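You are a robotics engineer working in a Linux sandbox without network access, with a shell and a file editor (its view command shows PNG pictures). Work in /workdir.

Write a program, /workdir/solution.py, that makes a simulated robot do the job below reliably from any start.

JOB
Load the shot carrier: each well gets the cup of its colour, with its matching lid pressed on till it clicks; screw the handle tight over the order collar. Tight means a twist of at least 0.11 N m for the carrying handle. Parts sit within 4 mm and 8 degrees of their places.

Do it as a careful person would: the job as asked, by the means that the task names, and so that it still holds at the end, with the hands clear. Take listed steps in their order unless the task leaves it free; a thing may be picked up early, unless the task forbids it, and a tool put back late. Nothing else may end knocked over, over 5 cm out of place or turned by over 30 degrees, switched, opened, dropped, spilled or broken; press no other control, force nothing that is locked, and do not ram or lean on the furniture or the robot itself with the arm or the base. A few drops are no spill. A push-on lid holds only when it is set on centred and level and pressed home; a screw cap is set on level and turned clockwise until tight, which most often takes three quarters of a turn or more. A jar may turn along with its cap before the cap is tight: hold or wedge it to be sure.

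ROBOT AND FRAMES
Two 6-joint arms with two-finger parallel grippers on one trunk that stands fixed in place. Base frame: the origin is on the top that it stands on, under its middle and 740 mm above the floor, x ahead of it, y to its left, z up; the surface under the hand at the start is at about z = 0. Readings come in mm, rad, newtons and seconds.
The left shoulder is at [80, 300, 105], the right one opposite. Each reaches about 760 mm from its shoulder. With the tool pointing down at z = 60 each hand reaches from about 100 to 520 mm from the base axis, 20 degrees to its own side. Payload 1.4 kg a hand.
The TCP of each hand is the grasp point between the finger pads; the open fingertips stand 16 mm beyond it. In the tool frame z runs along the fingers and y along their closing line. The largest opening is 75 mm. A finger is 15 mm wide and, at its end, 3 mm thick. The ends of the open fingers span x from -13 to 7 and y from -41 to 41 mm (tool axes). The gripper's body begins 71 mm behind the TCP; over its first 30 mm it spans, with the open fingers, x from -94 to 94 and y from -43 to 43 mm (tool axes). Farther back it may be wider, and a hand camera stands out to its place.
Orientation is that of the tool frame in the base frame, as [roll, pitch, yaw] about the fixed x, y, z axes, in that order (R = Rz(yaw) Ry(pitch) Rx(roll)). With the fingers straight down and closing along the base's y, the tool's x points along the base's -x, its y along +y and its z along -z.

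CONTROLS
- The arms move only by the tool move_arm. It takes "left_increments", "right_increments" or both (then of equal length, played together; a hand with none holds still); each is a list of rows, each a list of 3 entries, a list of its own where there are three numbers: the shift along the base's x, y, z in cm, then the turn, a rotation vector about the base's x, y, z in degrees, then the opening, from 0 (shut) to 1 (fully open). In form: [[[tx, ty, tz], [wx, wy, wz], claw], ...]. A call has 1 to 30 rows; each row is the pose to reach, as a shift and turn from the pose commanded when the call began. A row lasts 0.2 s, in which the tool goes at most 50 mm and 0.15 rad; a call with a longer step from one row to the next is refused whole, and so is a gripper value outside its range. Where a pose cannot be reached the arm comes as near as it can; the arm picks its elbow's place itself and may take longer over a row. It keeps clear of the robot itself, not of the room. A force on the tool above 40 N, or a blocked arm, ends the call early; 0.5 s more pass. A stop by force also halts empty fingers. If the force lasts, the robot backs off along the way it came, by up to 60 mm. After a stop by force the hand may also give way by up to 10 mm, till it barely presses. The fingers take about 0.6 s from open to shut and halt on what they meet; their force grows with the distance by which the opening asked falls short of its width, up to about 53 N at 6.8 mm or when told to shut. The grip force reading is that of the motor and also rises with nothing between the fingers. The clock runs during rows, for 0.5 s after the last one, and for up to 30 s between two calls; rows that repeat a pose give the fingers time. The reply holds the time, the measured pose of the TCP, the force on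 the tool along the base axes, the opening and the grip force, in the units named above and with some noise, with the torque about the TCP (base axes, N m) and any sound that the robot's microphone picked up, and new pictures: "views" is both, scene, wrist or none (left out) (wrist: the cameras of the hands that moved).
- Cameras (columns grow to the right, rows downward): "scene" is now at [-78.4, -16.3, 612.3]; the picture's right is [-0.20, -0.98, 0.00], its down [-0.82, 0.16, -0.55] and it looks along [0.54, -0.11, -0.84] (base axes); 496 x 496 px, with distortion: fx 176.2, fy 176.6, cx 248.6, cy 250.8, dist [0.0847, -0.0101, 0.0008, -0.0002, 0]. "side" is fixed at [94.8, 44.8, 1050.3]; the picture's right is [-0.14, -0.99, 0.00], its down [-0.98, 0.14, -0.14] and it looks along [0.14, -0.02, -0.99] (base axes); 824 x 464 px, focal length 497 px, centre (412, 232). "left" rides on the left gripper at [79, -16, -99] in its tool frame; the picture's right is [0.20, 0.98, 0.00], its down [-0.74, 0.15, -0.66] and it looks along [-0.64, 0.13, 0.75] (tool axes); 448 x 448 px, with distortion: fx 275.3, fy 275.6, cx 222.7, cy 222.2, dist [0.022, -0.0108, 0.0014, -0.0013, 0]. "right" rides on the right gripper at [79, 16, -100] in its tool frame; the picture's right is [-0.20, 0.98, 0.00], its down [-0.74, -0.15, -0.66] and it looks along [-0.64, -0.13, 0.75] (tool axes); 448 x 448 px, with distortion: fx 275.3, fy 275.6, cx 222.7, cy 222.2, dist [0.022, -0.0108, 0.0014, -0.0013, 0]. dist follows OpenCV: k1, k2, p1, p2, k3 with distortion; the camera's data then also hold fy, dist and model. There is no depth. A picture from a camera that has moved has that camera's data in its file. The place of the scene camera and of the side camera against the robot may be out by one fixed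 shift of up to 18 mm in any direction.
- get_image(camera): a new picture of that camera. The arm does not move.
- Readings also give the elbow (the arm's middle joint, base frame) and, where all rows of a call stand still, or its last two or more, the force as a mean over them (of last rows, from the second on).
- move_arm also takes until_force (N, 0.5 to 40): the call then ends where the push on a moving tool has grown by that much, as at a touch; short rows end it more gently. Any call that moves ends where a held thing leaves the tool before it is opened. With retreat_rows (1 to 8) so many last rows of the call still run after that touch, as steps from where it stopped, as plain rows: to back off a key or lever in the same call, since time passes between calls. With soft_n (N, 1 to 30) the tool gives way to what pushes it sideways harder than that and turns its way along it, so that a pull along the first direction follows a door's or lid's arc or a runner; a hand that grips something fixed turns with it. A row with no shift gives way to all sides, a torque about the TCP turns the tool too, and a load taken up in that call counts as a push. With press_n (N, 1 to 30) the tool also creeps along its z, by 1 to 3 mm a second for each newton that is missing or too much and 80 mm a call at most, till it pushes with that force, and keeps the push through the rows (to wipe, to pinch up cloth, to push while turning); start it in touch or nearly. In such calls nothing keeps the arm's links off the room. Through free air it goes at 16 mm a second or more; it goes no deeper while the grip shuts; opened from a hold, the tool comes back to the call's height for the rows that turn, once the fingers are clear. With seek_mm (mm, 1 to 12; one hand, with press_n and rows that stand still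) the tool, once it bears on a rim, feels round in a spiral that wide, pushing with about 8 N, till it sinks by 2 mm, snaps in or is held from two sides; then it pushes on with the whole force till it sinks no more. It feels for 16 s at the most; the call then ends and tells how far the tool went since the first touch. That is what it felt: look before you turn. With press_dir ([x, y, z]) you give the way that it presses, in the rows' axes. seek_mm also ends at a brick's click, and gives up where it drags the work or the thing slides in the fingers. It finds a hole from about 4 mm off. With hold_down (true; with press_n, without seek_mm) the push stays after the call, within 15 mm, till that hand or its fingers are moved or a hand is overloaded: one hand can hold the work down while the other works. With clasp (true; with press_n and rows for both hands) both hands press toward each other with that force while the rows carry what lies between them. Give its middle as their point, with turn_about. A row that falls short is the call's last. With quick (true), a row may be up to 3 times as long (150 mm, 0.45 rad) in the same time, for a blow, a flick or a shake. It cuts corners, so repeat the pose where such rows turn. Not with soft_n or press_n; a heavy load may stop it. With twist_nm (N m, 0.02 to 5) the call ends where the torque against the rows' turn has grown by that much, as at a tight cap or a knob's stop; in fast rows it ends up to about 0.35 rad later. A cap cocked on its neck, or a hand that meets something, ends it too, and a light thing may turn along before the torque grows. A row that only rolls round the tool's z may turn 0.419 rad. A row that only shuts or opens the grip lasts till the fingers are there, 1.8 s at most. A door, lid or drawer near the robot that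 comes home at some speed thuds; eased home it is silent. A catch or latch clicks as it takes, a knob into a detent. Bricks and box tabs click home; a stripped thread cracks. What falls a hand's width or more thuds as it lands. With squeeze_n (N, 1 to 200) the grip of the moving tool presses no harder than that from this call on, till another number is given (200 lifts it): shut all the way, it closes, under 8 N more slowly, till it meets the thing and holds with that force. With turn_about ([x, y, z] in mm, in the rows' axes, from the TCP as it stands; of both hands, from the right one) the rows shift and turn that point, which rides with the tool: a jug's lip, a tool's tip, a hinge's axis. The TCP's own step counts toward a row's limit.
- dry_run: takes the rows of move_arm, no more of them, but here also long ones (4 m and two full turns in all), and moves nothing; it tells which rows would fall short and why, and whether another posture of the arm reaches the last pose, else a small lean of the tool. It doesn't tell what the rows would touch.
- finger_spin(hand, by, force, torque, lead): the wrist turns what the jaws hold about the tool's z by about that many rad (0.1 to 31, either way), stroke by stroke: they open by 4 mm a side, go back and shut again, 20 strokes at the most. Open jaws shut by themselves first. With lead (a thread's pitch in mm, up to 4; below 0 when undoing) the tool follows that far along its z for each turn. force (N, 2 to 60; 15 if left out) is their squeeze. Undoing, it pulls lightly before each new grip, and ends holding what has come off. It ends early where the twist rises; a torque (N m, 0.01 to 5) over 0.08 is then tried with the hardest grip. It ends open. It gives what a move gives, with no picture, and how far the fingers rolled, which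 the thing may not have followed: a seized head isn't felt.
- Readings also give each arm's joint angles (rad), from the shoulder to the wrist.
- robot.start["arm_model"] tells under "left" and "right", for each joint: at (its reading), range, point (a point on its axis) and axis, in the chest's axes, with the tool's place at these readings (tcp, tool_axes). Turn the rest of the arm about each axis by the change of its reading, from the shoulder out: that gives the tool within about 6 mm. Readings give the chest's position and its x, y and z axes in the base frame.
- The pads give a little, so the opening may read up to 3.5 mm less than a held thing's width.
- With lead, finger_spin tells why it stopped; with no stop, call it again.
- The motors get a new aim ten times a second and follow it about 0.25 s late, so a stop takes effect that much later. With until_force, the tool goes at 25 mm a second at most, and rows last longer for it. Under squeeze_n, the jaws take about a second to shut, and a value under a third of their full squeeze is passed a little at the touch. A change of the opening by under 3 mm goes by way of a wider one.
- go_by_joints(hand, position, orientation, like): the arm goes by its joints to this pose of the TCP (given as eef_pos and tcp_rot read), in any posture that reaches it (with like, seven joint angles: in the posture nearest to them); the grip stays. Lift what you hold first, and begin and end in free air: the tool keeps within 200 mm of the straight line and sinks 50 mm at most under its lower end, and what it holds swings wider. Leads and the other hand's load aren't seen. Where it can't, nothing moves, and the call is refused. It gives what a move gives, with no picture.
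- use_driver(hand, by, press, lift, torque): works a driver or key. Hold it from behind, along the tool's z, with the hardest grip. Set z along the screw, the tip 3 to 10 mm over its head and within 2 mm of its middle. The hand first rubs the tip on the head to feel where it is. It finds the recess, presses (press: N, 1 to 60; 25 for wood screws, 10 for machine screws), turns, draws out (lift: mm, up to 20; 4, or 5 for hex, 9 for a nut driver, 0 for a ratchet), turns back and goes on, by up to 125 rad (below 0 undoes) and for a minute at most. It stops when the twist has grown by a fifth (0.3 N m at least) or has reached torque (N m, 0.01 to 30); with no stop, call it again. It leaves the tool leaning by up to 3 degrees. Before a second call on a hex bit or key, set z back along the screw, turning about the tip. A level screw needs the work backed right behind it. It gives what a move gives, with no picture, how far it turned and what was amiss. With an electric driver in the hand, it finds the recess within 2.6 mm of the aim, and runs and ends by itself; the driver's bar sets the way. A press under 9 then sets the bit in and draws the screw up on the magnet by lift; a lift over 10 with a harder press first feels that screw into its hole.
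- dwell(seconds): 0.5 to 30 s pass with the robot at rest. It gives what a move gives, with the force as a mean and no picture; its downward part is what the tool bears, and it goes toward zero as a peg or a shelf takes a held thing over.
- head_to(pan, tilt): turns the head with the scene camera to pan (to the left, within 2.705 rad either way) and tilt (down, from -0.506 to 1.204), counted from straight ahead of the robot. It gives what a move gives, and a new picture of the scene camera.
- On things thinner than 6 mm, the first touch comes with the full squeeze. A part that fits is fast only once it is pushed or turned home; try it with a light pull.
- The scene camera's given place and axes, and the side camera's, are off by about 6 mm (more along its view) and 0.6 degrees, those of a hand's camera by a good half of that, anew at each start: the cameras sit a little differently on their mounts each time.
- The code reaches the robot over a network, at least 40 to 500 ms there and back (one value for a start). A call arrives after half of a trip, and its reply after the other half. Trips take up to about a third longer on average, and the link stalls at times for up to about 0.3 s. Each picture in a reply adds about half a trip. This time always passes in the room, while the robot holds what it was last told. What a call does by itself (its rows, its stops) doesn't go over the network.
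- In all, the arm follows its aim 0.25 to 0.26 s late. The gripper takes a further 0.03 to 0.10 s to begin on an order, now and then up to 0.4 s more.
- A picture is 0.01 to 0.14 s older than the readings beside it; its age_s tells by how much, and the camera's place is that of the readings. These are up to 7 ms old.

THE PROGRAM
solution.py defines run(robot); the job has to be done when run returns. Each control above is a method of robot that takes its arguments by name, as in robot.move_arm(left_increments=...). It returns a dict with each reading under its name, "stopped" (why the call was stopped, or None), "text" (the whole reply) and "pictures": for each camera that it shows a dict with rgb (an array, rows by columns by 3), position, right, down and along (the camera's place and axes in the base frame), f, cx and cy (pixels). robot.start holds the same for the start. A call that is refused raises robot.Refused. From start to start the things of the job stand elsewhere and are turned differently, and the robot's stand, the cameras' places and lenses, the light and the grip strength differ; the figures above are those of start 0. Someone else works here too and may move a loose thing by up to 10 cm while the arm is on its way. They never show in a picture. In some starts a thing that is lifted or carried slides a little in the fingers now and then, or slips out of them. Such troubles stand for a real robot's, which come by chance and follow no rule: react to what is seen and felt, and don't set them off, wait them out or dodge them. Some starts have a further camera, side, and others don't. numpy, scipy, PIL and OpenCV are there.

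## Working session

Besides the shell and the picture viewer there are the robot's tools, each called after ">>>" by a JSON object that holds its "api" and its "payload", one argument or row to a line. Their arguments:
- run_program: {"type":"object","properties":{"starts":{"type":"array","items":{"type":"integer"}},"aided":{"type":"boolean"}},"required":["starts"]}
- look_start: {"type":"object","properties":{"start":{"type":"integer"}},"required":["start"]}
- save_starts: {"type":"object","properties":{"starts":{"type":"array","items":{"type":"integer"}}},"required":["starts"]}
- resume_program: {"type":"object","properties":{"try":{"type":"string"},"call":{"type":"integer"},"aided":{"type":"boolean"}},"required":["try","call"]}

Start 0 reads:
t: 0.0
left_eef_pos: [399.1, 296.8, 101.1]
left_tcp_rot: [-3.136, -0.012, -3.14]
left_force: [0.1, -0.5, -0.3]
left_wrist_torque: [0.04, -0.06, -0.01]
left_grip_width: 75.0
left_grip_force: 0.0
left_joint angles: [0.007, 0.445, 0.0, 1.375, 1.333, 1.566, 0.007]
left_elbow: [193.9, 299.0, 342.9]
right_eef_pos: [398.5, -296.6, 126.2]
right_tcp_rot: [3.136, -0.03, -3.142]
right_force: [2.1, -0.3, 1.4]
right_wrist_torque: [0.0, 0.05, -0.03]
right_grip_width: 75.0
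right_grip_force: 0.1
right_joint angles: [0.007, 0.466, 0.0, 1.25, 1.456, 1.566, 0.007]
right_elbow: [198.8, -299.1, 341.0]
chest position: [-0.2, -0.2, 105.1]
chest axes: [[1.0, 0.0, 0.0], [0.0, 1.0, 0.0], [0.0, 0.0, 1.0]]
head pan, tilt: [-0.197, 0.991]
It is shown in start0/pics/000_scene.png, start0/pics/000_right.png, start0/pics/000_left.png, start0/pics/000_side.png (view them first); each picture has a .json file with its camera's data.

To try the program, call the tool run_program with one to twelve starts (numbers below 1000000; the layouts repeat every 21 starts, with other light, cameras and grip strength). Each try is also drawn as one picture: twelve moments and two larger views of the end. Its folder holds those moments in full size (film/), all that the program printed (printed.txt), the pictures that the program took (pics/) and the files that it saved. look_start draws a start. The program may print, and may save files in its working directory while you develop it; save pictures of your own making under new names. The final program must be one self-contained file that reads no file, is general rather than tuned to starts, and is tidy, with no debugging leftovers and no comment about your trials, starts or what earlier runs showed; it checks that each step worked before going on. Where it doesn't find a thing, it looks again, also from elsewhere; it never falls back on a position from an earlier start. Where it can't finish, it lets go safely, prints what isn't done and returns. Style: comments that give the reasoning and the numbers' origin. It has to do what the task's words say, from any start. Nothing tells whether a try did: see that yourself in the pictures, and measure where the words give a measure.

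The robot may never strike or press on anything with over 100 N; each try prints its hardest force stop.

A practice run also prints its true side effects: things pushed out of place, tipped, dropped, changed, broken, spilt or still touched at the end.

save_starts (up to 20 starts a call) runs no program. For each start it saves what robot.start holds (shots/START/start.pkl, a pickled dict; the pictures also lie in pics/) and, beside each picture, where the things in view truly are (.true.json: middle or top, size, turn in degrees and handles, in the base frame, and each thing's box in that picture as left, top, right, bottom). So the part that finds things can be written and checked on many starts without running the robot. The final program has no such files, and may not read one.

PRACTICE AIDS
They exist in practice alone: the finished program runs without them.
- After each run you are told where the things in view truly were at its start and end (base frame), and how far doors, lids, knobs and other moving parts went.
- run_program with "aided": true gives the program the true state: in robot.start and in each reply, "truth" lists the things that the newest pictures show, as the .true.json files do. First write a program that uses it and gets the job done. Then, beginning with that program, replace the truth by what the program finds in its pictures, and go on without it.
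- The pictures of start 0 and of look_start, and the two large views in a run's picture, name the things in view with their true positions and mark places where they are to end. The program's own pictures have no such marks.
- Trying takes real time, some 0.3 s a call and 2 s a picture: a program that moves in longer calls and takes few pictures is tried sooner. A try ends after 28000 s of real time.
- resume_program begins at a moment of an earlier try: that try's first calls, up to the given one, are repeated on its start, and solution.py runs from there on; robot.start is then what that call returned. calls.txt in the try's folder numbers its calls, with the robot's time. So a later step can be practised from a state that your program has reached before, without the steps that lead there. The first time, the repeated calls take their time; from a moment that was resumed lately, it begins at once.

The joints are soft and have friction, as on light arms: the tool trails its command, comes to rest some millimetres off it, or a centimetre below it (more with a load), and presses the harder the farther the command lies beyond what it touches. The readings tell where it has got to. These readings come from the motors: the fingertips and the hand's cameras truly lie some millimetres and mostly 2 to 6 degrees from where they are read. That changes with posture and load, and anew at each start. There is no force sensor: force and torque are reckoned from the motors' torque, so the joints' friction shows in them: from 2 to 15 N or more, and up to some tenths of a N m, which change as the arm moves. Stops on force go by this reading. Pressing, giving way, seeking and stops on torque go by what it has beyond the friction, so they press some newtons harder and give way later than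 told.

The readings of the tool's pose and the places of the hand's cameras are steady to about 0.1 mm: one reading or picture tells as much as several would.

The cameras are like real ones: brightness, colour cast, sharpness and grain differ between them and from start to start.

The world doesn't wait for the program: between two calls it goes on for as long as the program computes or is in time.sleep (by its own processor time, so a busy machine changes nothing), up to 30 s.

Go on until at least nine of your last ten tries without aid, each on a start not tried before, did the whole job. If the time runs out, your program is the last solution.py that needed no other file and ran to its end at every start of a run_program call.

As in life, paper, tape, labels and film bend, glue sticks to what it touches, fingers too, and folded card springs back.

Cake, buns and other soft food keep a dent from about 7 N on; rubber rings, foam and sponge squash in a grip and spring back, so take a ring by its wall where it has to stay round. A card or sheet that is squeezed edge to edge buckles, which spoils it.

```bash
cd /workdir; ls -laR . | head -50; cat start0/pics/*.json; nproc; python3 -c "import cv2, scipy, numpy; print(cv2.__version__, scipy.__version__, numpy.__version__)"
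```

```text
.:
total 16
drwxr-xr-x  4 agent agent 4096 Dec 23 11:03 .
drwxr-xr-x 22 root  root  4096 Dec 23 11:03 ..
drwxr-xr-x  2 agent agent 4096 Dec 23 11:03 pics
drwxr-xr-x  3 agent agent 4096 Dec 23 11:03 start0

./pics:
total 8
drwxr-xr-x 2 agent agent 4096 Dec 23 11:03 .
drwxr-xr-x 4 agent agent 4096 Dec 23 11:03 ..

./start0:
total 12
drwxr-xr-x 3 agent agent 4096 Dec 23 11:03 .
drwxr-xr-x 4 agent agent 4096 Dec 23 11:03 ..
drwxr-xr-x 2 agent agent 4096 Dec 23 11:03 pics

./start0/pics:
total 1268
drwxr-xr-x 2 agent agent   4096 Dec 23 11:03 .
drwxr-xr-x 3 agent agent   4096 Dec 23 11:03 ..
-rw-r--r-- 1 agent agent    272 Jan  1  1970 000_left.json
-rw-r--r-- 1 agent agent 214903 Jan  1  1970 000_left.png
-rw-r--r-- 1 agent agent    275 Jan  1  1970 000_right.json
-rw-r--r-- 1 agent agent 278089 Jan  1  1970 000_right.png
-rw-r--r-- 1 agent agent    272 Jan  1  1970 000_scene.json
-rw-r--r-- 1 agent agent 304212 Jan  1  1970 000_scene.png
-rw-r--r-- 1 agent agent    195 Jan  1  1970 000_side.json
-rw-r--r-- 1 agent agent 467467 Jan  1  1970 000_side.png
{"position": [320.7, 281.4, 202.9], "right": [-0.203, 0.9792, -0.0019], "down": [0.7465, 0.156, 0.6468], "along": [0.6336, 0.1298, -0.7627], "f": 275.3, "cx": 222.7, "cy": 222.2, "fy": 275.6, "dist": [0.022, -0.0108, 0.0014, -0.0013, 0], "model": "radial", "age_s": 0.053}{"position": [322.5, -280.7, 227.6], "right": [0.2047, 0.9789, -0.0008], "down": [0.7582, -0.158, 0.6327], "along": [0.6191, -0.1301, -0.7744], "f": 275.3, "cx": 222.7, "cy": 222.2, "fy": 275.6, "dist": [0.022, -0.0108, 0.0014, -0.0013, 0], "model": "radial", "age_s": 0.032}{"position": [-78.4, -16.3, 612.3], "right": [-0.1955, -0.9807, 0.0], "down": [-0.821, 0.1637, -0.547], "along": [0.5365, -0.107, -0.8371], "f": 176.2, "cx": 248.6, "cy": 250.8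, "fy": 176.6, "dist": [0.0847, -0.0101, 0.0008, -0.0002, 0], "model": "radial", "age_s": 0.026}{"position": [94.8, 44.8, 1050.3], "right": [-0.1406, -0.9901, 0.0], "down": [-0.9797, 0.1391, -0.1443], "along": [0.1429, -0.0203, -0.9895], "f": 497.4, "cx": 412.0, "cy": 232.0, "age_s": 0.073}2
4.12.0 1.16.1 2.3.5
```

View /workdir/start0/pics/000_scene.png

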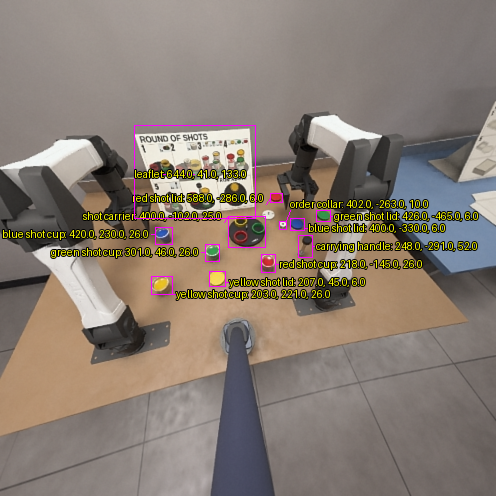

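View /workdir/start0/pics/000_side.png

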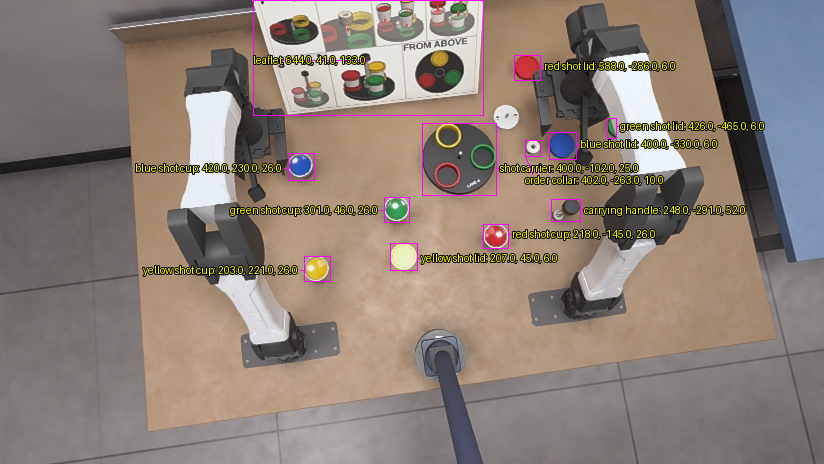

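View /workdir/start0/pics/000_left.png

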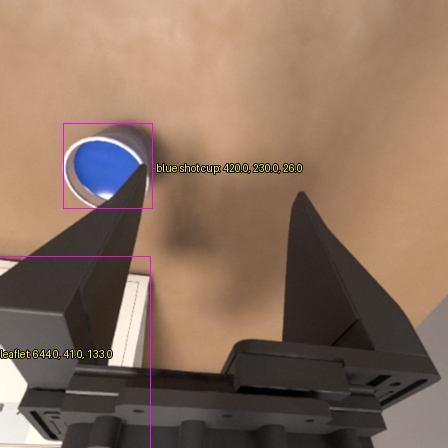

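View /workdir/start0/pics/000_right.png

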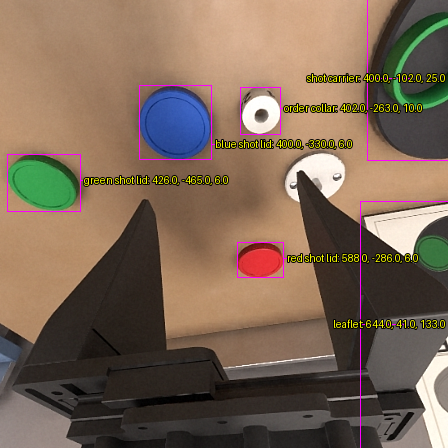

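>>> {"api": "save_starts", "payload": {
  "starts": [0,1,2,3,4,5,6,7,8,9,10,11,12,13,14,15,16,17,18,19]
}}

```text
shots/0: start.pkl, pics/000_scene.true.json, pics/000_right.true.json, pics/000_left.true.json, pics/000_side.true.json
shots/1: start.pkl, pics/000_scene.true.json, pics/000_right.true.json, pics/000_left.true.json, pics/000_side.true.json
shots/2: start.pkl, pics/000_scene.true.json, pics/000_right.true.json, pics/000_left.true.json, pics/000_side.true.json
shots/3: start.pkl, pics/000_scene.true.json, pics/000_right.true.json, pics/000_left.true.json, pics/000_side.true.json
shots/4: start.pkl, pics/000_scene.true.json, pics/000_right.true.json, pics/000_left.true.json, pics/000_side.true.json
shots/5: start.pkl, pics/000_scene.true.json, pics/000_right.true.json, pics/000_left.true.json, pics/000_side.true.json
shots/6: start.pkl, pics/000_scene.true.json, pics/000_right.true.json, pics/000_left.true.json, pics/000_side.true.json
shots/7: start.pkl, pics/000_scene.true.json, pics/000_right.true.json, pics/000_left.true.json, pics/000_side.true.json
shots/8: start.pkl, pics/000_scene.true.json, pics/000_right.true.json, pics/000_left.true.json, pics/000_side.true.json
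shots/9: start.pkl, pics/000_scene.true.json, pics/000_right.true.json, pics/000_left.true.json, pics/000_side.true.json
shots/10: start.pkl, pics/000_scene.true.json, pics/000_right.true.json, pics/000_left.true.json, pics/000_side.true.json
shots/11: start.pkl, pics/000_scene.true.json, pics/000_right.true.json, pics/000_left.true.json, pics/000_side.true.json
shots/12: start.pkl, pics/000_scene.true.json, pics/000_right.true.json, pics/000_left.true.json, pics/000_side.true.json
shots/13: start.pkl, pics/000_scene.true.json, pics/000_right.true.json, pics/000_left.true.json, pics/000_side.true.json
shots/14: start.pkl, pics/000_scene.true.json, pics/000_right.true.json, pics/000_left.true.json, pics/000_side.true.json
shots/15: start.pkl, pics/000_scene.true.json, pics/000_right.true.json, pics/000_left.true.json, pics/000_side.true.json
shots/16: start.pkl, pics/000_scene.true.json, pics/000_right.true.json, pics/000_left.true.json, pics/000_side.true.json
shots/17: start.pkl, pics/000_scene.true.json, pics/000_right.true.json, pics/000_left.true.json, pics/000_side.true.json
shots/18: start.pkl, pics/000_scene.true.json, pics/000_right.true.json, pics/000_left.true.json, pics/000_side.true.json
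shots/19: start.pkl, pics/000_scene.true.json, pics/000_right.true.json, pics/000_left.true.json, pics/000_side.true.json
```

>>> {"api": "look_start", "payload": {
  "start": 1
}}

```text
t: 0.0
left_eef_pos: [392.6, 296.3, 111.9]
left_tcp_rot: [-3.136, -0.038, 3.141]
left_force: [0.0, 0.4, 0.7]
left_wrist_torque: [0.0, 0.01, -0.01]
left_grip_width: 74.9
left_grip_force: 0.1
left_joint angles: [0.007, 0.447, 0.0, 1.337, 1.398, 1.566, 0.007]
left_elbow: [193.9, 298.9, 343.0]
right_eef_pos: [389.6, -219.5, 117.9]
right_tcp_rot: [3.14, -0.025, -3.14]
right_force: [-0.1, 0.3, -0.5]
right_wrist_torque: [0.0, -0.04, 0.01]
right_grip_width: 74.9
right_grip_force: 0.0
right_joint angles: [0.209, 0.456, 0.0, 1.297, 1.414, 1.564, 0.208]
right_elbow: [193.1, -272.0, 342.1]
chest position: [0.0, 0.1, 105.1]
chest axes: [[1.0, 0.0, 0.0], [0.0, 1.0, 0.0], [0.0, 0.0, 1.0]]
head pan, tilt: [0.105, 0.929]
pictures: runs/002_start1/pics/000_scene.png, runs/002_start1/pics/000_right.png, runs/002_start1/pics/000_left.png, runs/002_start1/pics/000_side.png
```

```bash
cd /workdir; cat shots/0/pics/000_side.true.json; echo; cat shots/1/pics/000_side.true.json; python3 -c "
import pickle
d=pickle.load(open('shots/0/start.pkl','rb'))
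for k,v in d.items():
    if k=='pictures':
        for c,p in v.items(): print(c,{a:(b if a!='rgb' else b.shape) for a,b in p.items()})
    else: print(k,repr(v))
"
```

```text
{"time_s": 0.0, "things": [{"name": "shot carrier", "centre": [400.0, -102.0, 25.0], "size": [158.0, 158.0, 49.0], "yaw": -70.0, "tilt": 0, "foot_top_z": [0.0, 49.0], "box": [422, 123, 496, 195]}, {"name": "green shot cup", "centre": [301.0, 46.0, 26.0], "size": [50.0, 50.0, 52.0], "yaw": 18.0, "tilt": 0, "foot_top_z": [0.0, 52.0], "box": [384, 197, 409, 222]}, {"name": "yellow shot cup", "centre": [203.0, 221.0, 26.0], "size": [50.0, 50.0, 52.0], "yaw": -10.0, "tilt": 0, "foot_top_z": [0.0, 52.0], "box": [304, 256, 330, 281]}, {"name": "red shot cup", "centre": [218.0, -145.0, 26.0], "size": [50.0, 50.0, 52.0], "yaw": 55.0, "tilt": 0, "foot_top_z": [0.0, 52.0], "box": [483, 224, 508, 248]}, {"name": "order collar", "centre": [402.0, -263.0, 10.0], "size": [28.0, 27.0, 20.0], "yaw": -35.0, "tilt": 0, "foot_top_z": [0.0, 20.0], "box": [525, 140, 540, 156]}, {"name": "green shot lid", "centre": [426.0, -465.0, 6.0], "size": [56.0, 56.0, 11.0], "yaw": -27.0, "tilt": 0, "foot_top_z": [0.0, 11.0], "box": [607, 118, 616, 138]}, {"name": "yellow shot lid", "centre": [207.0, 45.0, 6.0], "size": [56.0, 56.0, 11.0], "yaw": -46.0, "tilt": 0, "foot_top_z": [0.0, 11.0], "box": [390, 243, 417, 270]}, {"name": "red shot lid", "centre": [588.0, -286.0, 6.0], "size": [56.0, 56.0, 11.0], "yaw": 3.0, "tilt": 0, "foot_top_z": [0.0, 11.0], "box": [514, 55, 540, 80]}, {"name": "carrying handle", "centre": [248.0, -291.0, 52.0], "size": [32.0, 32.0, 104.0], "yaw": 93.0, "tilt": 0, "foot_top_z": [0.0, 104.0], "box": [551, 199, 580, 221]}, {"name": "blue shot cup", "centre": [420.0, 230.0, 26.0], "size": [50.0, 50.0, 52.0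], "yaw": -90.0, "tilt": 0, "foot_top_z": [0.0, 52.0], "box": [288, 153, 314, 180]}, {"name": "blue shot lid", "centre": [400.0, -330.0, 6.0], "size": [56.0, 56.0, 11.0], "yaw": -90.0, "tilt": 0, "foot_top_z": [0.0, 11.0], "box": [549, 132, 576, 159]}, {"name": "leaflet", "centre": [644.0, 41.0, 133.0], "size": [420.0, 193.0, 265.0], "yaw": -91.0, "tilt": 0, "foot_top_z": [0.0, 265.0], "box": [253, 0, 483, 115]}]}
{"time_s": 0.0, "things": [{"name": "shot carrier", "centre": [415.0, -53.0, 25.0], "size": [158.0, 158.0, 49.0], "yaw": -169.0, "tilt": 0, "foot_top_z": [0.0, 49.0], "box": [328, 168, 396, 233]}, {"name": "green shot cup", "centre": [600.0, 57.0, 26.0], "size": [50.0, 50.0, 52.0], "yaw": -107.0, "tilt": 0, "foot_top_z": [0.0, 52.0], "box": [350, 276, 374, 300]}, {"name": "yellow shot cup", "centre": [767.0, 37.0, 26.0], "size": [50.0, 50.0, 52.0], "yaw": -104.0, "tilt": 0, "foot_top_z": [0.0, 52.0], "box": [302, 343, 327, 368]}, {"name": "red shot cup", "centre": [511.0, -194.0, 26.0], "size": [50.0, 50.0, 52.0], "yaw": -122.0, "tilt": 0, "foot_top_z": [0.0, 52.0], "box": [273, 191, 298, 217]}, {"name": "order collar", "centre": [309.0, -210.0, 10.0], "size": [28.0, 27.0, 20.0], "yaw": 114.0, "tilt": 0, "foot_top_z": [0.0, 20.0], "box": [321, 129, 333, 143]}, {"name": "green shot lid", "centre": [255.0, 5.0, 6.0], "size": [56.0, 56.0, 11.0], "yaw": -146.0, "tilt": 0, "foot_top_z": [0.0, 11.0], "box": [403, 145, 426, 168]}, {"name": "yellow shot lid", "centre": [276.0, 154.0, 6.0], "size": [56.0, 56.0, 11.0], "yaw": -166.0, "tilt": 0, "foot_top_z": [0.0, 11.0], "box": [454, 178, 478, 202]}, {"name": "red shot lid", "centre": [76.0, -123.0, 6.0], "size": [56.0, 56.0, 11.0], "yaw": -44.0, "tilt": 0, "foot_top_z": [0.0, 11.0], "box": [392, 69, 413, 90]}, {"name":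 "carrying handle", "centre": [87.0, -160.0, 52.0], "size": [32.0, 32.0, 104.0], "yaw": 127.0, "tilt": 0, "foot_top_z": [0.0, 104.0], "box": [379, 46, 393, 82]}, {"name": "leaflet", "centre": [444.0, -357.0, 133.0], "size": [420.0, 193.0, 265.0], "yaw": -180.0, "tilt": 0, "foot_top_z": [0.0, 265.0], "box": [106, 4, 324, 249]}, {"name": "blue shot lid", "centre": [170.0, -100.0, 6.0], "size": [56.0, 56.0, 11.0], "yaw": 180.0, "tilt": 0, "foot_top_z": [0.0, 11.0], "box": [382, 101, 404, 123]}, {"name": "blue shot cup", "centre": [730.0, -120.0, 26.0], "size": [50.0, 50.0, 52.0], "yaw": 180.0, "tilt": 0, "foot_top_z": [0.0, 52.0], "box": [247, 292, 275, 316]}]}stopped None
text 't: 0.0\nleft_eef_pos: [399.1, 296.8, 101.1]\nleft_tcp_rot: [-3.136, -0.012, -3.14]\nleft_force: [0.1, -0.5, -0.3]\nleft_wrist_torque: [0.04, -0.06, -0.01]\nleft_grip_width: 75.0\nleft_grip_force: 0.0\nleft_joint angles: [0.007, 0.445, 0.0, 1.375, 1.333, 1.566, 0.007]\nleft_elbow: [193.9, 299.0, 342.9]\nright_eef_pos: [398.5, -296.6, 126.2]\nright_tcp_rot: [3.136, -0.03, -3.142]\nright_force: [2.1, -0.3, 1.4]\nright_wrist_torque: [0.0, 0.05, -0.03]\nright_grip_width: 75.0\nright_grip_force: 0.1\nright_joint angles: [0.007, 0.466, 0.0, 1.25, 1.456, 1.566, 0.007]\nright_elbow: [198.8, -299.1, 341.0]\nchest position: [-0.2, -0.2, 105.1]\nchest axes: [[1.0, 0.0, 0.0], [0.0, 1.0, 0.0], [0.0, 0.0, 1.0]]\nhead pan, tilt: [-0.197, 0.991]'
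t 0.0
left_eef_pos [399.1, 296.8, 101.1]
left_tcp_rot [-3.136, -0.012, -3.14]
left_force [0.1, -0.5, -0.3]
left_wrist_torque [0.04, -0.06, -0.01]
left_grip_width 75.0
left_grip_force 0.0
left_joint angles [0.007, 0.445, 0.0, 1.375, 1.333, 1.566, 0.007]
left_elbow [193.9, 299.0, 342.9]
right_eef_pos [398.5, -296.6, 126.2]
right_tcp_rot [3.136, -0.03, -3.142]
right_force [2.1, -0.3, 1.4]
right_wrist_torque [0.0, 0.05, -0.03]
right_grip_width 75.0
right_grip_force 0.1
right_joint angles [0.007, 0.466, 0.0, 1.25, 1.456, 1.566, 0.007]
right_elbow [198.8, -299.1, 341.0]
chest position [-0.2, -0.2, 105.1]
chest axes [[1.0, 0.0, 0.0], [0.0, 1.0, 0.0], [0.0, 0.0, 1.0]]
head pan, tilt [-0.197, 0.991]
scene {'position': array([-78.4, -16.3, 612.3]), 'right': array([-0.1955, -0.9807,  0.    ]), 'down': array([-0.821 ,  0.1637, -0.547 ]), 'along': array([ 0.5365, -0.107 , -0.8371]), 'f': 176.2, 'cx': 248.6, 'cy': 250.8, 'fy': 176.6, 'dist': array([ 0.0847, -0.0101,  0.0008, -0.0002,  0.    ]), 'model': 'radial', 'age_s': 0.026, 'rgb': (496, 496, 3)}
right {'position': array([ 322.5, -280.7,  227.6]), 'right': array([ 2.047e-01,  9.789e-01, -8.000e-04]), 'down': array([ 0.7582, -0.158 ,  0.6327]), 'along': array([ 0.6191, -0.1301, -0.7744]), 'f': 275.3, 'cx': 222.7, 'cy': 222.2, 'fy': 275.6, 'dist': array([ 0.022 , -0.0108,  0.0014, -0.0013,  0.    ]), 'model': 'radial', 'age_s': 0.032, 'rgb': (448, 448, 3)}
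left {'position': array([320.7, 281.4, 202.9]), 'right': array([-0.203 ,  0.9792, -0.0019]), 'down': array([0.7465, 0.156 , 0.6468]), 'along': array([ 0.6336,  0.1298, -0.7627]), 'f': 275.3, 'cx': 222.7, 'cy': 222.2, 'fy': 275.6, 'dist': array([ 0.022 , -0.0108,  0.0014, -0.0013,  0.    ]), 'model': 'radial', 'age_s': 0.053, 'rgb': (448, 448, 3)}
side {'position': array([  94.8,   44.8, 1050.3]), 'right': array([-0.1406, -0.9901,  0.    ]), 'down': array([-0.9797,  0.1391, -0.1443]), 'along': array([ 0.1429, -0.0203, -0.9895]), 'f': 497.4, 'cx': 412.0, 'cy': 232.0, 'age_s': 0.073, 'rgb': (464, 824, 3)}
arm_model {'left': {'at': [0.00628, 0.44523, 0.0, 1.37514, 1.33291, 1.56521, 0.0075], 'range': [[-2.58309, 3.01942], [-1.53589, 2.05949], [0.0, 0.0], [0.03491, 3.05433], [-1.53589, 1.53589], [0.03491, 3.10669], [-2.05949, 2.05949]], 'point': [[60.0, 300.0, -40.9], [80.0, 299.9, 0.0], [80.0, 299.9, 0.0], [193.7, 299.1, 238.3], [445.9, 297.6, 235.9], [484.5, 297.4, 161.5], [444.6, 297.4, 126.6]], 'axis': [[0.0, 0.0, -1.0], [0.0062, 1.0, 0.0], [0.0, 0.0, 0.0], [0.0062, 1.0, 0.0], [0.0062, 1.0, 0.0], [0.9999, -0.0062, -0.0117], [0.0117, 0.0055, 0.9999]], 'slides': [False, False, False, False, False, False, False], 'tcp': [399.1, 296.6, -3.8], 'tool_axes': [[-0.9999, -0.0013, 0.0117], [-0.0014, 1.0, -0.0055], [-0.0117, -0.0055, -0.9999]]}, 'right': {'at': [0.00698, 0.46583, 0.0, 1.24983, 1.4563, 1.56591, 0.00716], 'range': [[-2.58309, 3.01942], [-1.53589, 2.05949], [0.0, 0.0], [0.03491, 3.05433], [-1.53589, 1.53589], [0.03491, 3.10669], [-2.05949, 2.05949]], 'point': [[60.0, -300.0, -40.9], [80.0, -299.8, 0.0], [80.0, -299.8, 0.0], [198.6, -299.0, 235.9], [449.7, -297.2, 259.9], [486.9, -297.0, 184.7], [446.3, -297.1, 150.7]], 'axis': [[0.0, 0.0, 1.0], [-0.007, 1.0, 0.0], [0.0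, 0.0, 0.0], [-0.007, 1.0, 0.0], [-0.007, 1.0, 0.0], [-0.9995, -0.007, 0.0303], [-0.0304, 0.0046, -0.9995]], 'slides': [False, False, False, False, False, False, False], 'tcp': [398.4, -296.5, 21.0], 'tool_axes': [[-0.9995, 0.0001, 0.0304], [0.0003, 1.0, 0.0046], [-0.0304, 0.0046, -0.9995]]}}
```

View /workdir/runs/002_start1/pics/000_side.png

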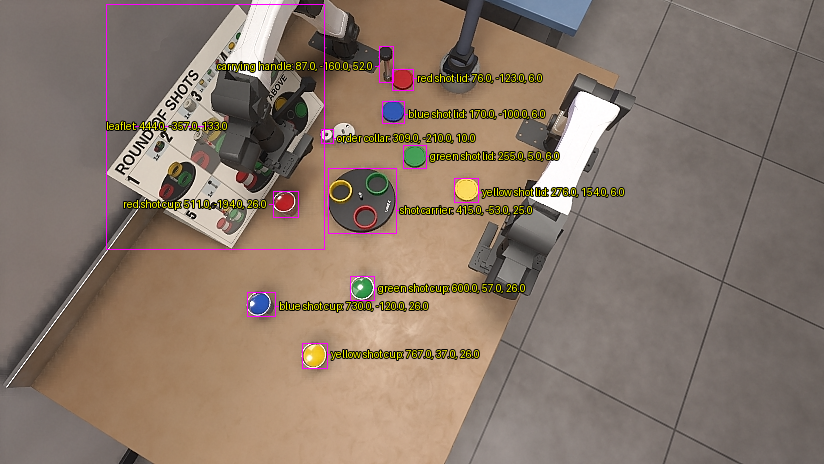

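>>> {"api": "save_starts", "payload": {
  "starts": [20,21,22,23,24,25,26,27,28,29,30,31,32,33,34,35,36,37,38,39]
}}

```text
shots/20: start.pkl, pics/000_scene.true.json, pics/000_right.true.json, pics/000_left.true.json, pics/000_side.true.json
shots/21: start.pkl, pics/000_scene.true.json, pics/000_right.true.json, pics/000_left.true.json, pics/000_side.true.json
shots/22: start.pkl, pics/000_scene.true.json, pics/000_right.true.json, pics/000_left.true.json, pics/000_side.true.json
shots/23: start.pkl, pics/000_scene.true.json, pics/000_right.true.json, pics/000_left.true.json, pics/000_side.true.json
shots/24: start.pkl, pics/000_scene.true.json, pics/000_right.true.json, pics/000_left.true.json, pics/000_side.true.json
shots/25: start.pkl, pics/000_scene.true.json, pics/000_right.true.json, pics/000_left.true.json, pics/000_side.true.json
shots/26: start.pkl, pics/000_scene.true.json, pics/000_right.true.json, pics/000_left.true.json, pics/000_side.true.json
shots/27: start.pkl, pics/000_scene.true.json, pics/000_right.true.json, pics/000_left.true.json, pics/000_side.true.json
shots/28: start.pkl, pics/000_scene.true.json, pics/000_right.true.json, pics/000_left.true.json, pics/000_side.true.json
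shots/29: start.pkl, pics/000_scene.true.json, pics/000_right.true.json, pics/000_left.true.json, pics/000_side.true.json
shots/30: start.pkl, pics/000_scene.true.json, pics/000_right.true.json, pics/000_left.true.json, pics/000_side.true.json
shots/31: start.pkl, pics/000_scene.true.json, pics/000_right.true.json, pics/000_left.true.json, pics/000_side.true.json
shots/32: start.pkl, pics/000_scene.true.json, pics/000_right.true.json, pics/000_left.true.json, pics/000_side.true.json
shots/33: start.pkl, pics/000_scene.true.json, pics/000_right.true.json, pics/000_left.true.json, pics/000_side.true.json
shots/34: start.pkl, pics/000_scene.true.json, pics/000_right.true.json, pics/000_left.true.json, pics/000_side.true.json
shots/35: start.pkl, pics/000_scene.true.json, pics/000_right.true.json, pics/000_left.true.json, pics/000_side.true.json
shots/36: start.pkl, pics/000_scene.true.json, pics/000_right.true.json, pics/000_left.true.json, pics/000_side.true.json
shots/37: start.pkl, pics/000_scene.true.json, pics/000_right.true.json, pics/000_left.true.json, pics/000_side.true.json
shots/38: start.pkl, pics/000_scene.true.json, pics/000_right.true.json, pics/000_left.true.json, pics/000_side.true.json
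shots/39: start.pkl, pics/000_scene.true.json, pics/000_right.true.json, pics/000_left.true.json, pics/000_side.true.json
```

```bash
cd /workdir; mkdir -p dev out; cat > dev/lay.py <<'E'
import json,glob,pickle,numpy as np
def truth(s):
    T={}
    for f in glob.glob(f'/workdir/shots/{s}/pics/*.true.json'):
        for t in json.load(open(f))['things']:
            T[t['name']]=t
    return T
def start(s): return pickle.load(open(f'/workdir/shots/{s}/start.pkl','rb'))
if __name__=='__main__':
    for s in range(40):
        T=truth(s); d=start(s)
        print(s, list(d['pictures']), d['left_eef_pos'], d['right_eef_pos'], d['head pan, tilt'], d['pictures']['scene']['position'], d['pictures']['side']['position'] if 'side' in d['pictures'] else None)
        print('    ', '; '.join(f"{k.replace(' shot','')} {int(v['centre'][0])},{int(v['centre'][1])}" + (f" z{v['foot_top_z']}" if v['foot_top_z'][0]!=0 else '')+(f" tilt{v['tilt']}" if v['tilt'] else '') for k,v in sorted(T.items())))
    S={}
    for s in range(40):
        for k,v in truth(s).items(): S.setdefault(k,set()).add(tuple(v['size']))
    print(S)
E
python3 dev/lay.py; python3 -c "import matplotlib; print(matplotlib.__version__)"; pip list 2>/dev/null; free -g
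```

```text
0 ['scene', 'right', 'left', 'side'] [399.1, 296.8, 101.1] [398.5, -296.6, 126.2] [-0.197, 0.991] [-78.4 -16.3 612.3] [  94.8   44.8 1050.3]
     blue cup 420,230; blue lid 400,-330; carrying handle 248,-291; green cup 301,46; green lid 426,-465; leaflet 644,41; order collar 402,-263; red cup 218,-145; red lid 588,-286; shot carrier 400,-102; yellow cup 203,221; yellow lid 207,45
1 ['scene', 'right', 'left', 'side'] [392.6, 296.3, 111.9] [389.6, -219.5, 117.9] [0.105, 0.929] [-72.3   9.2 617.7] [ 709.5  227.4 1025.8]
     blue cup 730,-120; blue lid 170,-100; carrying handle 87,-160; green cup 600,57; green lid 255,5; leaflet 444,-357; order collar 309,-210; red cup 511,-194; red lid 76,-123; shot carrier 415,-53; yellow cup 767,37; yellow lid 276,154
2 ['scene', 'right', 'left', 'side'] [398.2, 296.0, 112.2] [398.2, -296.6, 118.8] [-0.082, 0.895] [-69.6  -7.4 620.8] [ -9.2 -73.5 943.4]
     blue cup 420,230; blue lid 400,-330; carrying handle 143,-219; green cup 183,-126; green lid 274,133; leaflet 630,2; order collar 413,-248; red cup 336,215; red lid 254,-338; shot carrier 402,-62; yellow cup 398,135; yellow lid 226,-233
3 ['scene', 'right', 'left', 'side'] [398.1, 296.5, 111.6] [398.7, -296.6, 118.6] [-0.103, 0.93] [-72.5  -9.  617.6] [ -30.4    3.9 1003.1]
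     blue cup 370,280; blue lid 350,-280; carrying handle 129,9; green cup 149,-158; green lid 423,-110; leaflet 598,15; order collar 480,-283; red cup 184,196; red lid 300,-191; shot carrier 286,-36; yellow cup 348,106; yellow lid 203,106
4 ['scene', 'right', 'left', 'side'] [397.4, 296.1, 118.4] [394.9, -296.6, 125.4] [-0.195, 0.909] [-72.  -17.5 619.5] [ 505.3 -280.3 1428.9]
     blue cup 420,180; blue lid 400,-380; carrying handle 314,-20; green cup 417,92; green lid 599,-378; leaflet 658,-87; order collar 480,-342; red cup 254,46; red lid 256,-97; shot carrier 439,-59; yellow cup 245,185; yellow lid 342,-219
5 ['scene', 'right', 'left', 'side'] [397.5, 296.7, 111.9] [398.4, -296.4, 118.8] [-0.152, 1.009] [-79.2 -12.3 610.9] [135.9 178.8 972.9]
     blue cup 420,230; blue lid 400,-330; carrying handle 299,-428; green cup 203,260; green lid 492,99; leaflet 660,-72; order collar 313,-285; red cup 279,159; red lid 475,-363; shot carrier 409,-107; yellow cup 372,101; yellow lid 268,-162
6 ['scene', 'right', 'left', 'side'] [392.3, 296.6, 113.5] [399.1, -296.7, 118.9] [-0.262, 1.145] [-92.5 -18.1 600.7] [  26.6  131.6 1043.4]
     blue cup 370,280; blue lid 350,-280; carrying handle 443,99; green cup 72,144; green lid 490,-382; leaflet 608,29; order collar 484,-222; red cup 375,190; red lid 237,-329; shot carrier 273,0; yellow cup 226,195; yellow lid 267,-191
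7 ['scene', 'right', 'left', 'side'] [397.8, 296.7, 110.1] [399.9, -296.3, 116.7] [-0.014, 1.019] [-79.   -1.1 610.2] [124.7 173.7 980.1]
     blue cup 420,280; blue lid 400,-280; carrying handle 273,-206; green cup 164,-151; green lid 460,47; leaflet 658,-16; order collar 348,-33; red cup 451,175; red lid 367,-170; shot carrier 251,144; yellow cup 270,-47; yellow lid 236,-304
8 ['scene', 'right', 'left', 'side'] [398.6, 296.2, 124.2] [299.2, -242.6, 125.6] [0.056, 1.065] [-83.1   4.4 606.5] [ 54.9 104.7 986.1]
     blue cup 601,219; blue lid 191,-163; carrying handle 51,-136; green cup 327,36; green lid 230,-84; leaflet 566,-117; order collar 332,-88; red cup 423,347; red lid 110,99; shot carrier 439,121; yellow cup 320,230; yellow lid 202,137
9 ['scene', 'right', 'left', 'side'] [399.7, 296.0, 104.4] [398.4, -296.4, 119.6] [0.051, 1.082] [-84.6   3.9 605.2] [ 124.   -68.3 1085.4]
     blue cup 420,330; blue lid 400,-230; carrying handle 430,22; green cup 363,114; green lid 580,-279; leaflet 659,60; order collar 488,46; red cup 470,191; red lid 207,-206; shot carrier 173,41; yellow cup 346,-60; yellow lid 438,-58
10 ['scene', 'right', 'left', 'side'] [398.6, 296.4, 112.7] [398.5, -296.0, 119.1] [-0.105, 1.011] [-78.8  -8.5 610.8] [ 41.2 201.1 921.9]
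     blue cup 420,230; blue lid 400,-330; carrying handle 517,-69; green cup 290,161; green lid 270,-325; leaflet 659,-40; order collar 274,-190; red cup 403,150; red lid 128,-96; shot carrier 369,-18; yellow cup 196,89; yellow lid 365,-207
11 ['scene', 'right', 'left', 'side'] [388.3, 220.4, 123.9] [399.0, -296.0, 118.8] [-0.195, 0.934] [-73.9 -17.1 617.3] [ 452.5 -537.3 1041.8]
     blue cup 276,106; blue lid 658,-304; carrying handle 535,-171; green cup 500,-37; green lid 722,-398; leaflet 634,88; order collar 361,-428; red cup 410,22; red lid 420,-398; shot carrier 342,-152; yellow cup 152,80; yellow lid 307,-349
12 ['scene', 'right', 'left', 'side'] [397.5, 296.2, 107.5] [400.4, -296.2, 116.3] [-0.335, 1.103] [-90.5 -24.2 603.6] [  73.9 -262.1 1086.4]
     blue cup 370,230; blue lid 350,-330; carrying handle 252,74; green cup 412,89; green lid 247,-425; leaflet 609,-40; order collar 460,-175; red cup 146,157; red lid 135,-180; shot carrier 325,-108; yellow cup 90,-63; yellow lid 418,-422
13 ['scene', 'right', 'left', 'side'] [396.7, 296.5, 118.9] [398.2, -297.0, 119.0] [-0.031, 0.997] [-77.2  -2.6 612. ] [ 357.   315.5 1391.3]
     blue cup 420,230; blue lid 400,-330; carrying handle 218,-193; green cup 357,-234; green lid 243,-296; leaflet 649,7; order collar 577,-325; red cup 210,78; red lid 323,-420; shot carrier 389,24; yellow cup 295,348; yellow lid 162,-11
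14 ['scene', 'right', 'left', 'side'] [391.9, 296.3, 109.1] [400.6, -296.3, 116.5] [-0.098, 1.0] [-77.8  -8.1 611.7] [  5.2 -55.5 966.1]
     blue cup 420,280; blue lid 400,-280; carrying handle 398,-175; green cup 217,-61; green lid 310,168; leaflet 659,10; order collar 307,-26; red cup 202,65; red lid 241,-283; shot carrier 455,-6; yellow cup 200,232; yellow lid 304,-160
15 ['scene', 'right', 'left', 'side'] [398.8, 296.4, 111.9] [398.9, -296.2, 119.2] [-0.072, 0.946] [-73.3  -6.2 616.3] [ 150.8    1.7 1043.4]
     blue cup 420,330; blue lid 400,-230; carrying handle 533,-263; green cup 278,195; green lid 302,-172; leaflet 666,36; order collar 422,-139; red cup 274,85; red lid 219,-152; shot carrier 417,11; yellow cup 502,172; yellow lid 148,87
16 ['scene', 'right', 'left', 'side'] [397.5, 296.7, 112.1] [398.4, -296.4, 119.2] [-0.058, 1.016] [-78.9  -4.6 610.4] [ 97.5  10.  994.1]
     blue cup 420,230; blue lid 400,-330; carrying handle 201,-62; green cup 258,76; green lid 280,-47; leaflet 641,-23; order collar 427,-215; red cup 431,84; red lid 307,-343; shot carrier 426,-60; yellow cup 302,283; yellow lid 338,-230
17 ['scene', 'right', 'left', 'side'] [397.0, 296.5, 112.2] [398.6, -296.5, 118.8] [-0.005, 1.021] [-7.93e+01 -4.00e-01  6.10e+02] [  5.2  -1.4 994.9]
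     blue cup 420,280; blue lid 400,-280; carrying handle 490,-341; green cup 344,59; green lid 500,-248; leaflet 659,10; order collar 410,-126; red cup 481,80; red lid 313,-355; shot carrier 226,-123; yellow cup 274,314; yellow lid 484,-77
18 ['scene', 'right', 'left', 'side'] [399.9, 297.1, 109.6] [399.0, -295.9, 119.1] [0.209, 1.019] [-80.9  16.8 610.1] [ 147.1 -267.4  994.3]
     blue cup 420,430; blue lid 400,-130; carrying handle 395,-231; green cup 135,96; green lid 216,201; leaflet 631,125; order collar 343,72; red cup 162,375; red lid 161,-115; shot carrier 395,199; yellow cup 219,293; yellow lid 597,-171
19 ['scene', 'right', 'left', 'side'] [395.7, 296.6, 113.0] [397.8, -296.4, 119.6] [0.07, 0.915] [-70.9   6.3 619.1] [ 108.9  -70.3 1023.5]
     blue cup 420,330; blue lid 400,-230; carrying handle 484,-328; green cup 203,267; green lid 188,125; leaflet 655,80; order collar 517,-206; red cup 495,173; red lid 246,-17; shot carrier 417,-34; yellow cup 305,368; yellow lid 275,-227
20 ['scene', 'right', 'left', 'side'] [399.0, 296.8, 119.0] [396.8, -296.8, 125.8] [0.012, 0.958] [-74.1   1.1 615.1] [ 105.7  -19.  1004.7]
     blue cup 420,330; blue lid 400,-230; carrying handle 488,216; green cup 206,273; green lid 495,-194; leaflet 659,60; order collar 182,29; red cup 506,-78; red lid 206,-251; shot carrier 340,-49; yellow cup 377,224; yellow lid 319,-212
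21 ['scene', 'right', 'left', 'side'] [399.2, 296.5, 101.1] [398.4, -296.5, 126.1] [-0.093, 0.974] [-75.7  -7.9 613.8] [ 127.2  125.9 1039.2]
     blue cup 420,230; blue lid 400,-330; carrying handle 248,-291; green cup 301,46; green lid 426,-465; leaflet 644,41; order collar 402,-263; red cup 218,-145; red lid 588,-286; shot carrier 400,-102; yellow cup 203,221; yellow lid 207,45
22 ['scene', 'right', 'left', 'side'] [392.6, 296.1, 111.8] [389.8, -219.7, 117.9] [-0.023, 0.976] [-75.5  -1.9 613.6] [ 433.1  167.2 1083.3]
     blue cup 730,-120; blue lid 170,-100; carrying handle 87,-160; green cup 600,57; green lid 255,5; leaflet 444,-357; order collar 309,-210; red cup 511,-194; red lid 76,-123; shot carrier 415,-53; yellow cup 767,37; yellow lid 276,154
23 ['scene', 'right', 'left', 'side'] [398.4, 296.1, 112.4] [398.6, -296.5, 118.9] [-0.124, 0.962] [-75.  -10.5 614.9] [ 31.3 -43.9 956.9]
     blue cup 420,230; blue lid 400,-330; carrying handle 143,-219; green cup 183,-126; green lid 274,133; leaflet 630,2; order collar 413,-248; red cup 336,215; red lid 254,-338; shot carrier 402,-62; yellow cup 398,135; yellow lid 226,-233
24 ['scene', 'right', 'left', 'side'] [397.9, 296.5, 112.1] [398.5, -296.8, 119.2] [-0.031, 1.066] [-83.1  -2.4 606.4] [ -5.8 249.8 971. ]
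     blue cup 370,280; blue lid 350,-280; carrying handle 129,9; green cup 149,-158; green lid 423,-110; leaflet 598,15; order collar 480,-283; red cup 184,196; red lid 300,-191; shot carrier 286,-36; yellow cup 348,106; yellow lid 203,106
25 ['scene', 'right', 'left', 'side'] [397.6, 295.8, 118.3] [394.9, -296.8, 125.3] [-0.101, 0.951] [-74.   -8.8 615.9] [ 497.7 -257.4 1433.9]
     blue cup 420,180; blue lid 400,-380; carrying handle 314,-20; green cup 417,92; green lid 599,-378; leaflet 658,-87; order collar 480,-342; red cup 254,46; red lid 256,-97; shot carrier 439,-59; yellow cup 245,185; yellow lid 342,-219
26 ['scene', 'right', 'left', 'side'] [397.6, 296.5, 111.8] [398.5, -296.4, 118.8] [-0.154, 1.014] [-79.6 -12.5 610.6] [131.1 158.  978.3]
     blue cup 420,230; blue lid 400,-330; carrying handle 299,-428; green cup 203,260; green lid 492,99; leaflet 660,-72; order collar 313,-285; red cup 279,159; red lid 475,-363; shot carrier 409,-107; yellow cup 372,101; yellow lid 268,-162
27 ['scene', 'right', 'left', 'side'] [392.4, 296.5, 113.8] [399.2, -296.5, 119.1] [-0.138, 1.07] [-84.1 -10.5 606.2] [ 119.   -22.4 1082.7]
     blue cup 370,280; blue lid 350,-280; carrying handle 443,99; green cup 72,144; green lid 490,-382; leaflet 608,29; order collar 484,-222; red cup 375,190; red lid 237,-329; shot carrier 273,0; yellow cup 226,195; yellow lid 267,-191
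28 ['scene', 'right', 'left', 'side'] [398.1, 296.5, 110.0] [399.6, -296.4, 116.7] [0.0, 0.929] [-71.7   0.  617.9] [ 112.7  -40.  1001. ]
     blue cup 420,280; blue lid 400,-280; carrying handle 273,-206; green cup 164,-151; green lid 460,47; leaflet 658,-16; order collar 348,-33; red cup 451,175; red lid 367,-170; shot carrier 251,144; yellow cup 270,-47; yellow lid 236,-304
29 ['scene', 'right', 'left', 'side'] [398.5, 296.3, 124.1] [299.6, -242.7, 125.4] [0.093, 0.988] [-76.8   7.7 612.8] [230.2 260.5 993.7]
     blue cup 601,219; blue lid 191,-163; carrying handle 51,-136; green cup 327,36; green lid 230,-84; leaflet 566,-117; order collar 332,-88; red cup 423,347; red lid 110,99; shot carrier 439,121; yellow cup 320,230; yellow lid 202,137
30 ['scene', 'right', 'left', 'side'] [399.7, 296.1, 104.4] [397.9, -296.3, 119.8] [-0.059, 1.107] [-86.8  -4.3 603.4] [ 128.8   85.1 1083.6]
     blue cup 420,330; blue lid 400,-230; carrying handle 430,22; green cup 363,114; green lid 580,-279; leaflet 659,60; order collar 488,46; red cup 470,191; red lid 207,-206; shot carrier 173,41; yellow cup 346,-60; yellow lid 438,-58
31 ['scene', 'right', 'left', 'side'] [398.7, 296.4, 112.4] [398.5, -296.1, 118.8] [-0.138, 1.0] [-78.3 -11.4 611.7] [-50.1  46.6 923.2]
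     blue cup 420,230; blue lid 400,-330; carrying handle 517,-69; green cup 290,161; green lid 270,-325; leaflet 659,-40; order collar 274,-190; red cup 403,150; red lid 128,-96; shot carrier 369,-18; yellow cup 196,89; yellow lid 365,-207
32 ['scene', 'right', 'left', 'side'] [388.6, 220.5, 123.9] [398.8, -296.1, 118.9] [-0.358, 0.922] [-76.9 -31.  618.5] [  26.8 -510.5 1373.9]
     blue cup 276,106; blue lid 658,-304; carrying handle 535,-171; green cup 500,-37; green lid 722,-398; leaflet 634,88; order collar 361,-428; red cup 410,22; red lid 420,-398; shot carrier 342,-152; yellow cup 152,80; yellow lid 307,-349
33 ['scene', 'right', 'left', 'side'] [398.0, 296.0, 107.5] [400.6, -296.4, 116.2] [-0.243, 1.157] [-93.3 -16.6 599.8] [ -91.4 -295.2 1044.9]
     blue cup 370,230; blue lid 350,-330; carrying handle 252,74; green cup 412,89; green lid 247,-425; leaflet 609,-40; order collar 460,-175; red cup 146,157; red lid 135,-180; shot carrier 325,-108; yellow cup 90,-63; yellow lid 418,-422
34 ['scene', 'right', 'left', 'side'] [396.3, 296.5, 118.6] [398.4, -297.1, 118.8] [-0.065, 0.916] [-71.   -5.6 618.9] [ 411.1  405.4 1355.5]
     blue cup 420,230; blue lid 400,-330; carrying handle 218,-193; green cup 357,-234; green lid 243,-296; leaflet 649,7; order collar 577,-325; red cup 210,78; red lid 323,-420; shot carrier 389,24; yellow cup 295,348; yellow lid 162,-11
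35 ['scene', 'right', 'left', 'side'] [391.7, 296.4, 108.7] [400.5, -296.1, 116.3] [-0.049, 0.855] [-66.5  -4.6 624.5] [ 11.9 118.  958.7]
     blue cup 420,280; blue lid 400,-280; carrying handle 398,-175; green cup 217,-61; green lid 310,168; leaflet 659,10; order collar 307,-26; red cup 202,65; red lid 241,-283; shot carrier 455,-6; yellow cup 200,232; yellow lid 304,-160
36 ['scene', 'right', 'left', 'side'] [398.7, 296.5, 111.6] [399.1, -296.3, 118.7] [-0.021, 1.035] [-80.4  -1.7 608.8] [ -67.2  334.2 1311.5]
     blue cup 420,330; blue lid 400,-230; carrying handle 533,-263; green cup 278,195; green lid 302,-172; leaflet 666,36; order collar 422,-139; red cup 274,85; red lid 219,-152; shot carrier 417,11; yellow cup 502,172; yellow lid 148,87
37 ['scene', 'right', 'left', 'side'] [397.6, 297.0, 112.3] [398.5, -296.5, 119.5] [-0.087, 0.948] [-73.6  -7.7 616.1] [  9.8   8.9 967.4]
     blue cup 420,230; blue lid 400,-330; carrying handle 201,-62; green cup 258,76; green lid 280,-47; leaflet 641,-23; order collar 427,-215; red cup 431,84; red lid 307,-343; shot carrier 426,-60; yellow cup 302,283; yellow lid 338,-230
38 ['scene', 'right', 'left', 'side'] [396.8, 296.6, 112.0] [398.9, -296.4, 118.9] [-0.058, 1.0] [-77.6  -4.8 611.6] [-60.8  -6.1 970.6]
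     blue cup 420,280; blue lid 400,-280; carrying handle 490,-341; green cup 344,59; green lid 500,-248; leaflet 659,10; order collar 410,-126; red cup 481,80; red lid 313,-355; shot carrier 226,-123; yellow cup 274,314; yellow lid 484,-77
39 ['scene', 'right', 'left', 'side'] [400.2, 297.0, 109.5] [399.1, -295.7, 118.9] [0.201, 1.098] [-87.5  14.8 603.9] [-144.     2.6 1335.3]
     blue cup 420,430; blue lid 400,-130; carrying handle 395,-231; green cup 135,96; green lid 216,201; leaflet 631,125; order collar 343,72; red cup 162,375; red lid 161,-115; shot carrier 395,199; yellow cup 219,293; yellow lid 597,-171
{'shot carrier': {(158.0, 158.0, 49.0)}, 'green shot cup': {(50.0, 50.0, 52.0)}, 'yellow shot cup': {(50.0, 50.0, 52.0)}, 'red shot cup': {(50.0, 50.0, 52.0)}, 'order collar': {(28.0, 27.0, 20.0)}, 'green shot lid': {(56.0, 56.0, 11.0)}, 'yellow shot lid': {(56.0, 56.0, 11.0)}, 'red shot lid': {(56.0, 56.0, 11.0)}, 'carrying handle': {(32.0, 32.0, 104.0)}, 'blue shot cup': {(50.0, 50.0, 52.0)}, 'blue shot lid': {(56.0, 56.0, 11.0)}, 'leaflet': {(420.0, 193.0, 265.0)}}
               total        used        free      shared  buff/cache   available
Mem:               3           0           3           0           0           3
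Swap:              0           0           0Traceback (most recent call last):
  File "<string>", line 1, in <module>
    import matplotlib; print(matplotlib.__version__)
    ^^^^^^^^^^^^^^^^^
ModuleNotFoundError: No module named 'matplotlib'
```

```bash
cd /workdir; cat > dev/mont.py <<'E'
import sys; sys.path.insert(0,'/workdir/dev')
from lay import *
import cv2
def montage(ims,cols,path):
    h=max(i.shape[0] for i in ims); w=max(i.shape[1] for i in ims)
    rows=(len(ims)+cols-1)//cols
    M=np.zeros((rows*h,cols*w,3),np.uint8)
    for k,i in enumerate(ims):
        M[(k//cols)*h:(k//cols)*h+i.shape[0],(k%cols)*w:(k%cols)*w+i.shape[1]]=i
    cv2.imwrite(path,M[:,:,::-1])
if __name__=='__main__':
    for g in range(4):
        ims=[]
        for s in range(g*6,min(21,g*6+6)):
            im=start(s)['pictures']['side']['rgb'].copy()
            cv2.putText(im,str(s),(5,25),0,0.8,(255,255,0),2); ims.append(im)
        montage(ims,2,f'/workdir/out/side{g}.png')
E
python3 dev/mont.py
```

```text
(no output)
```

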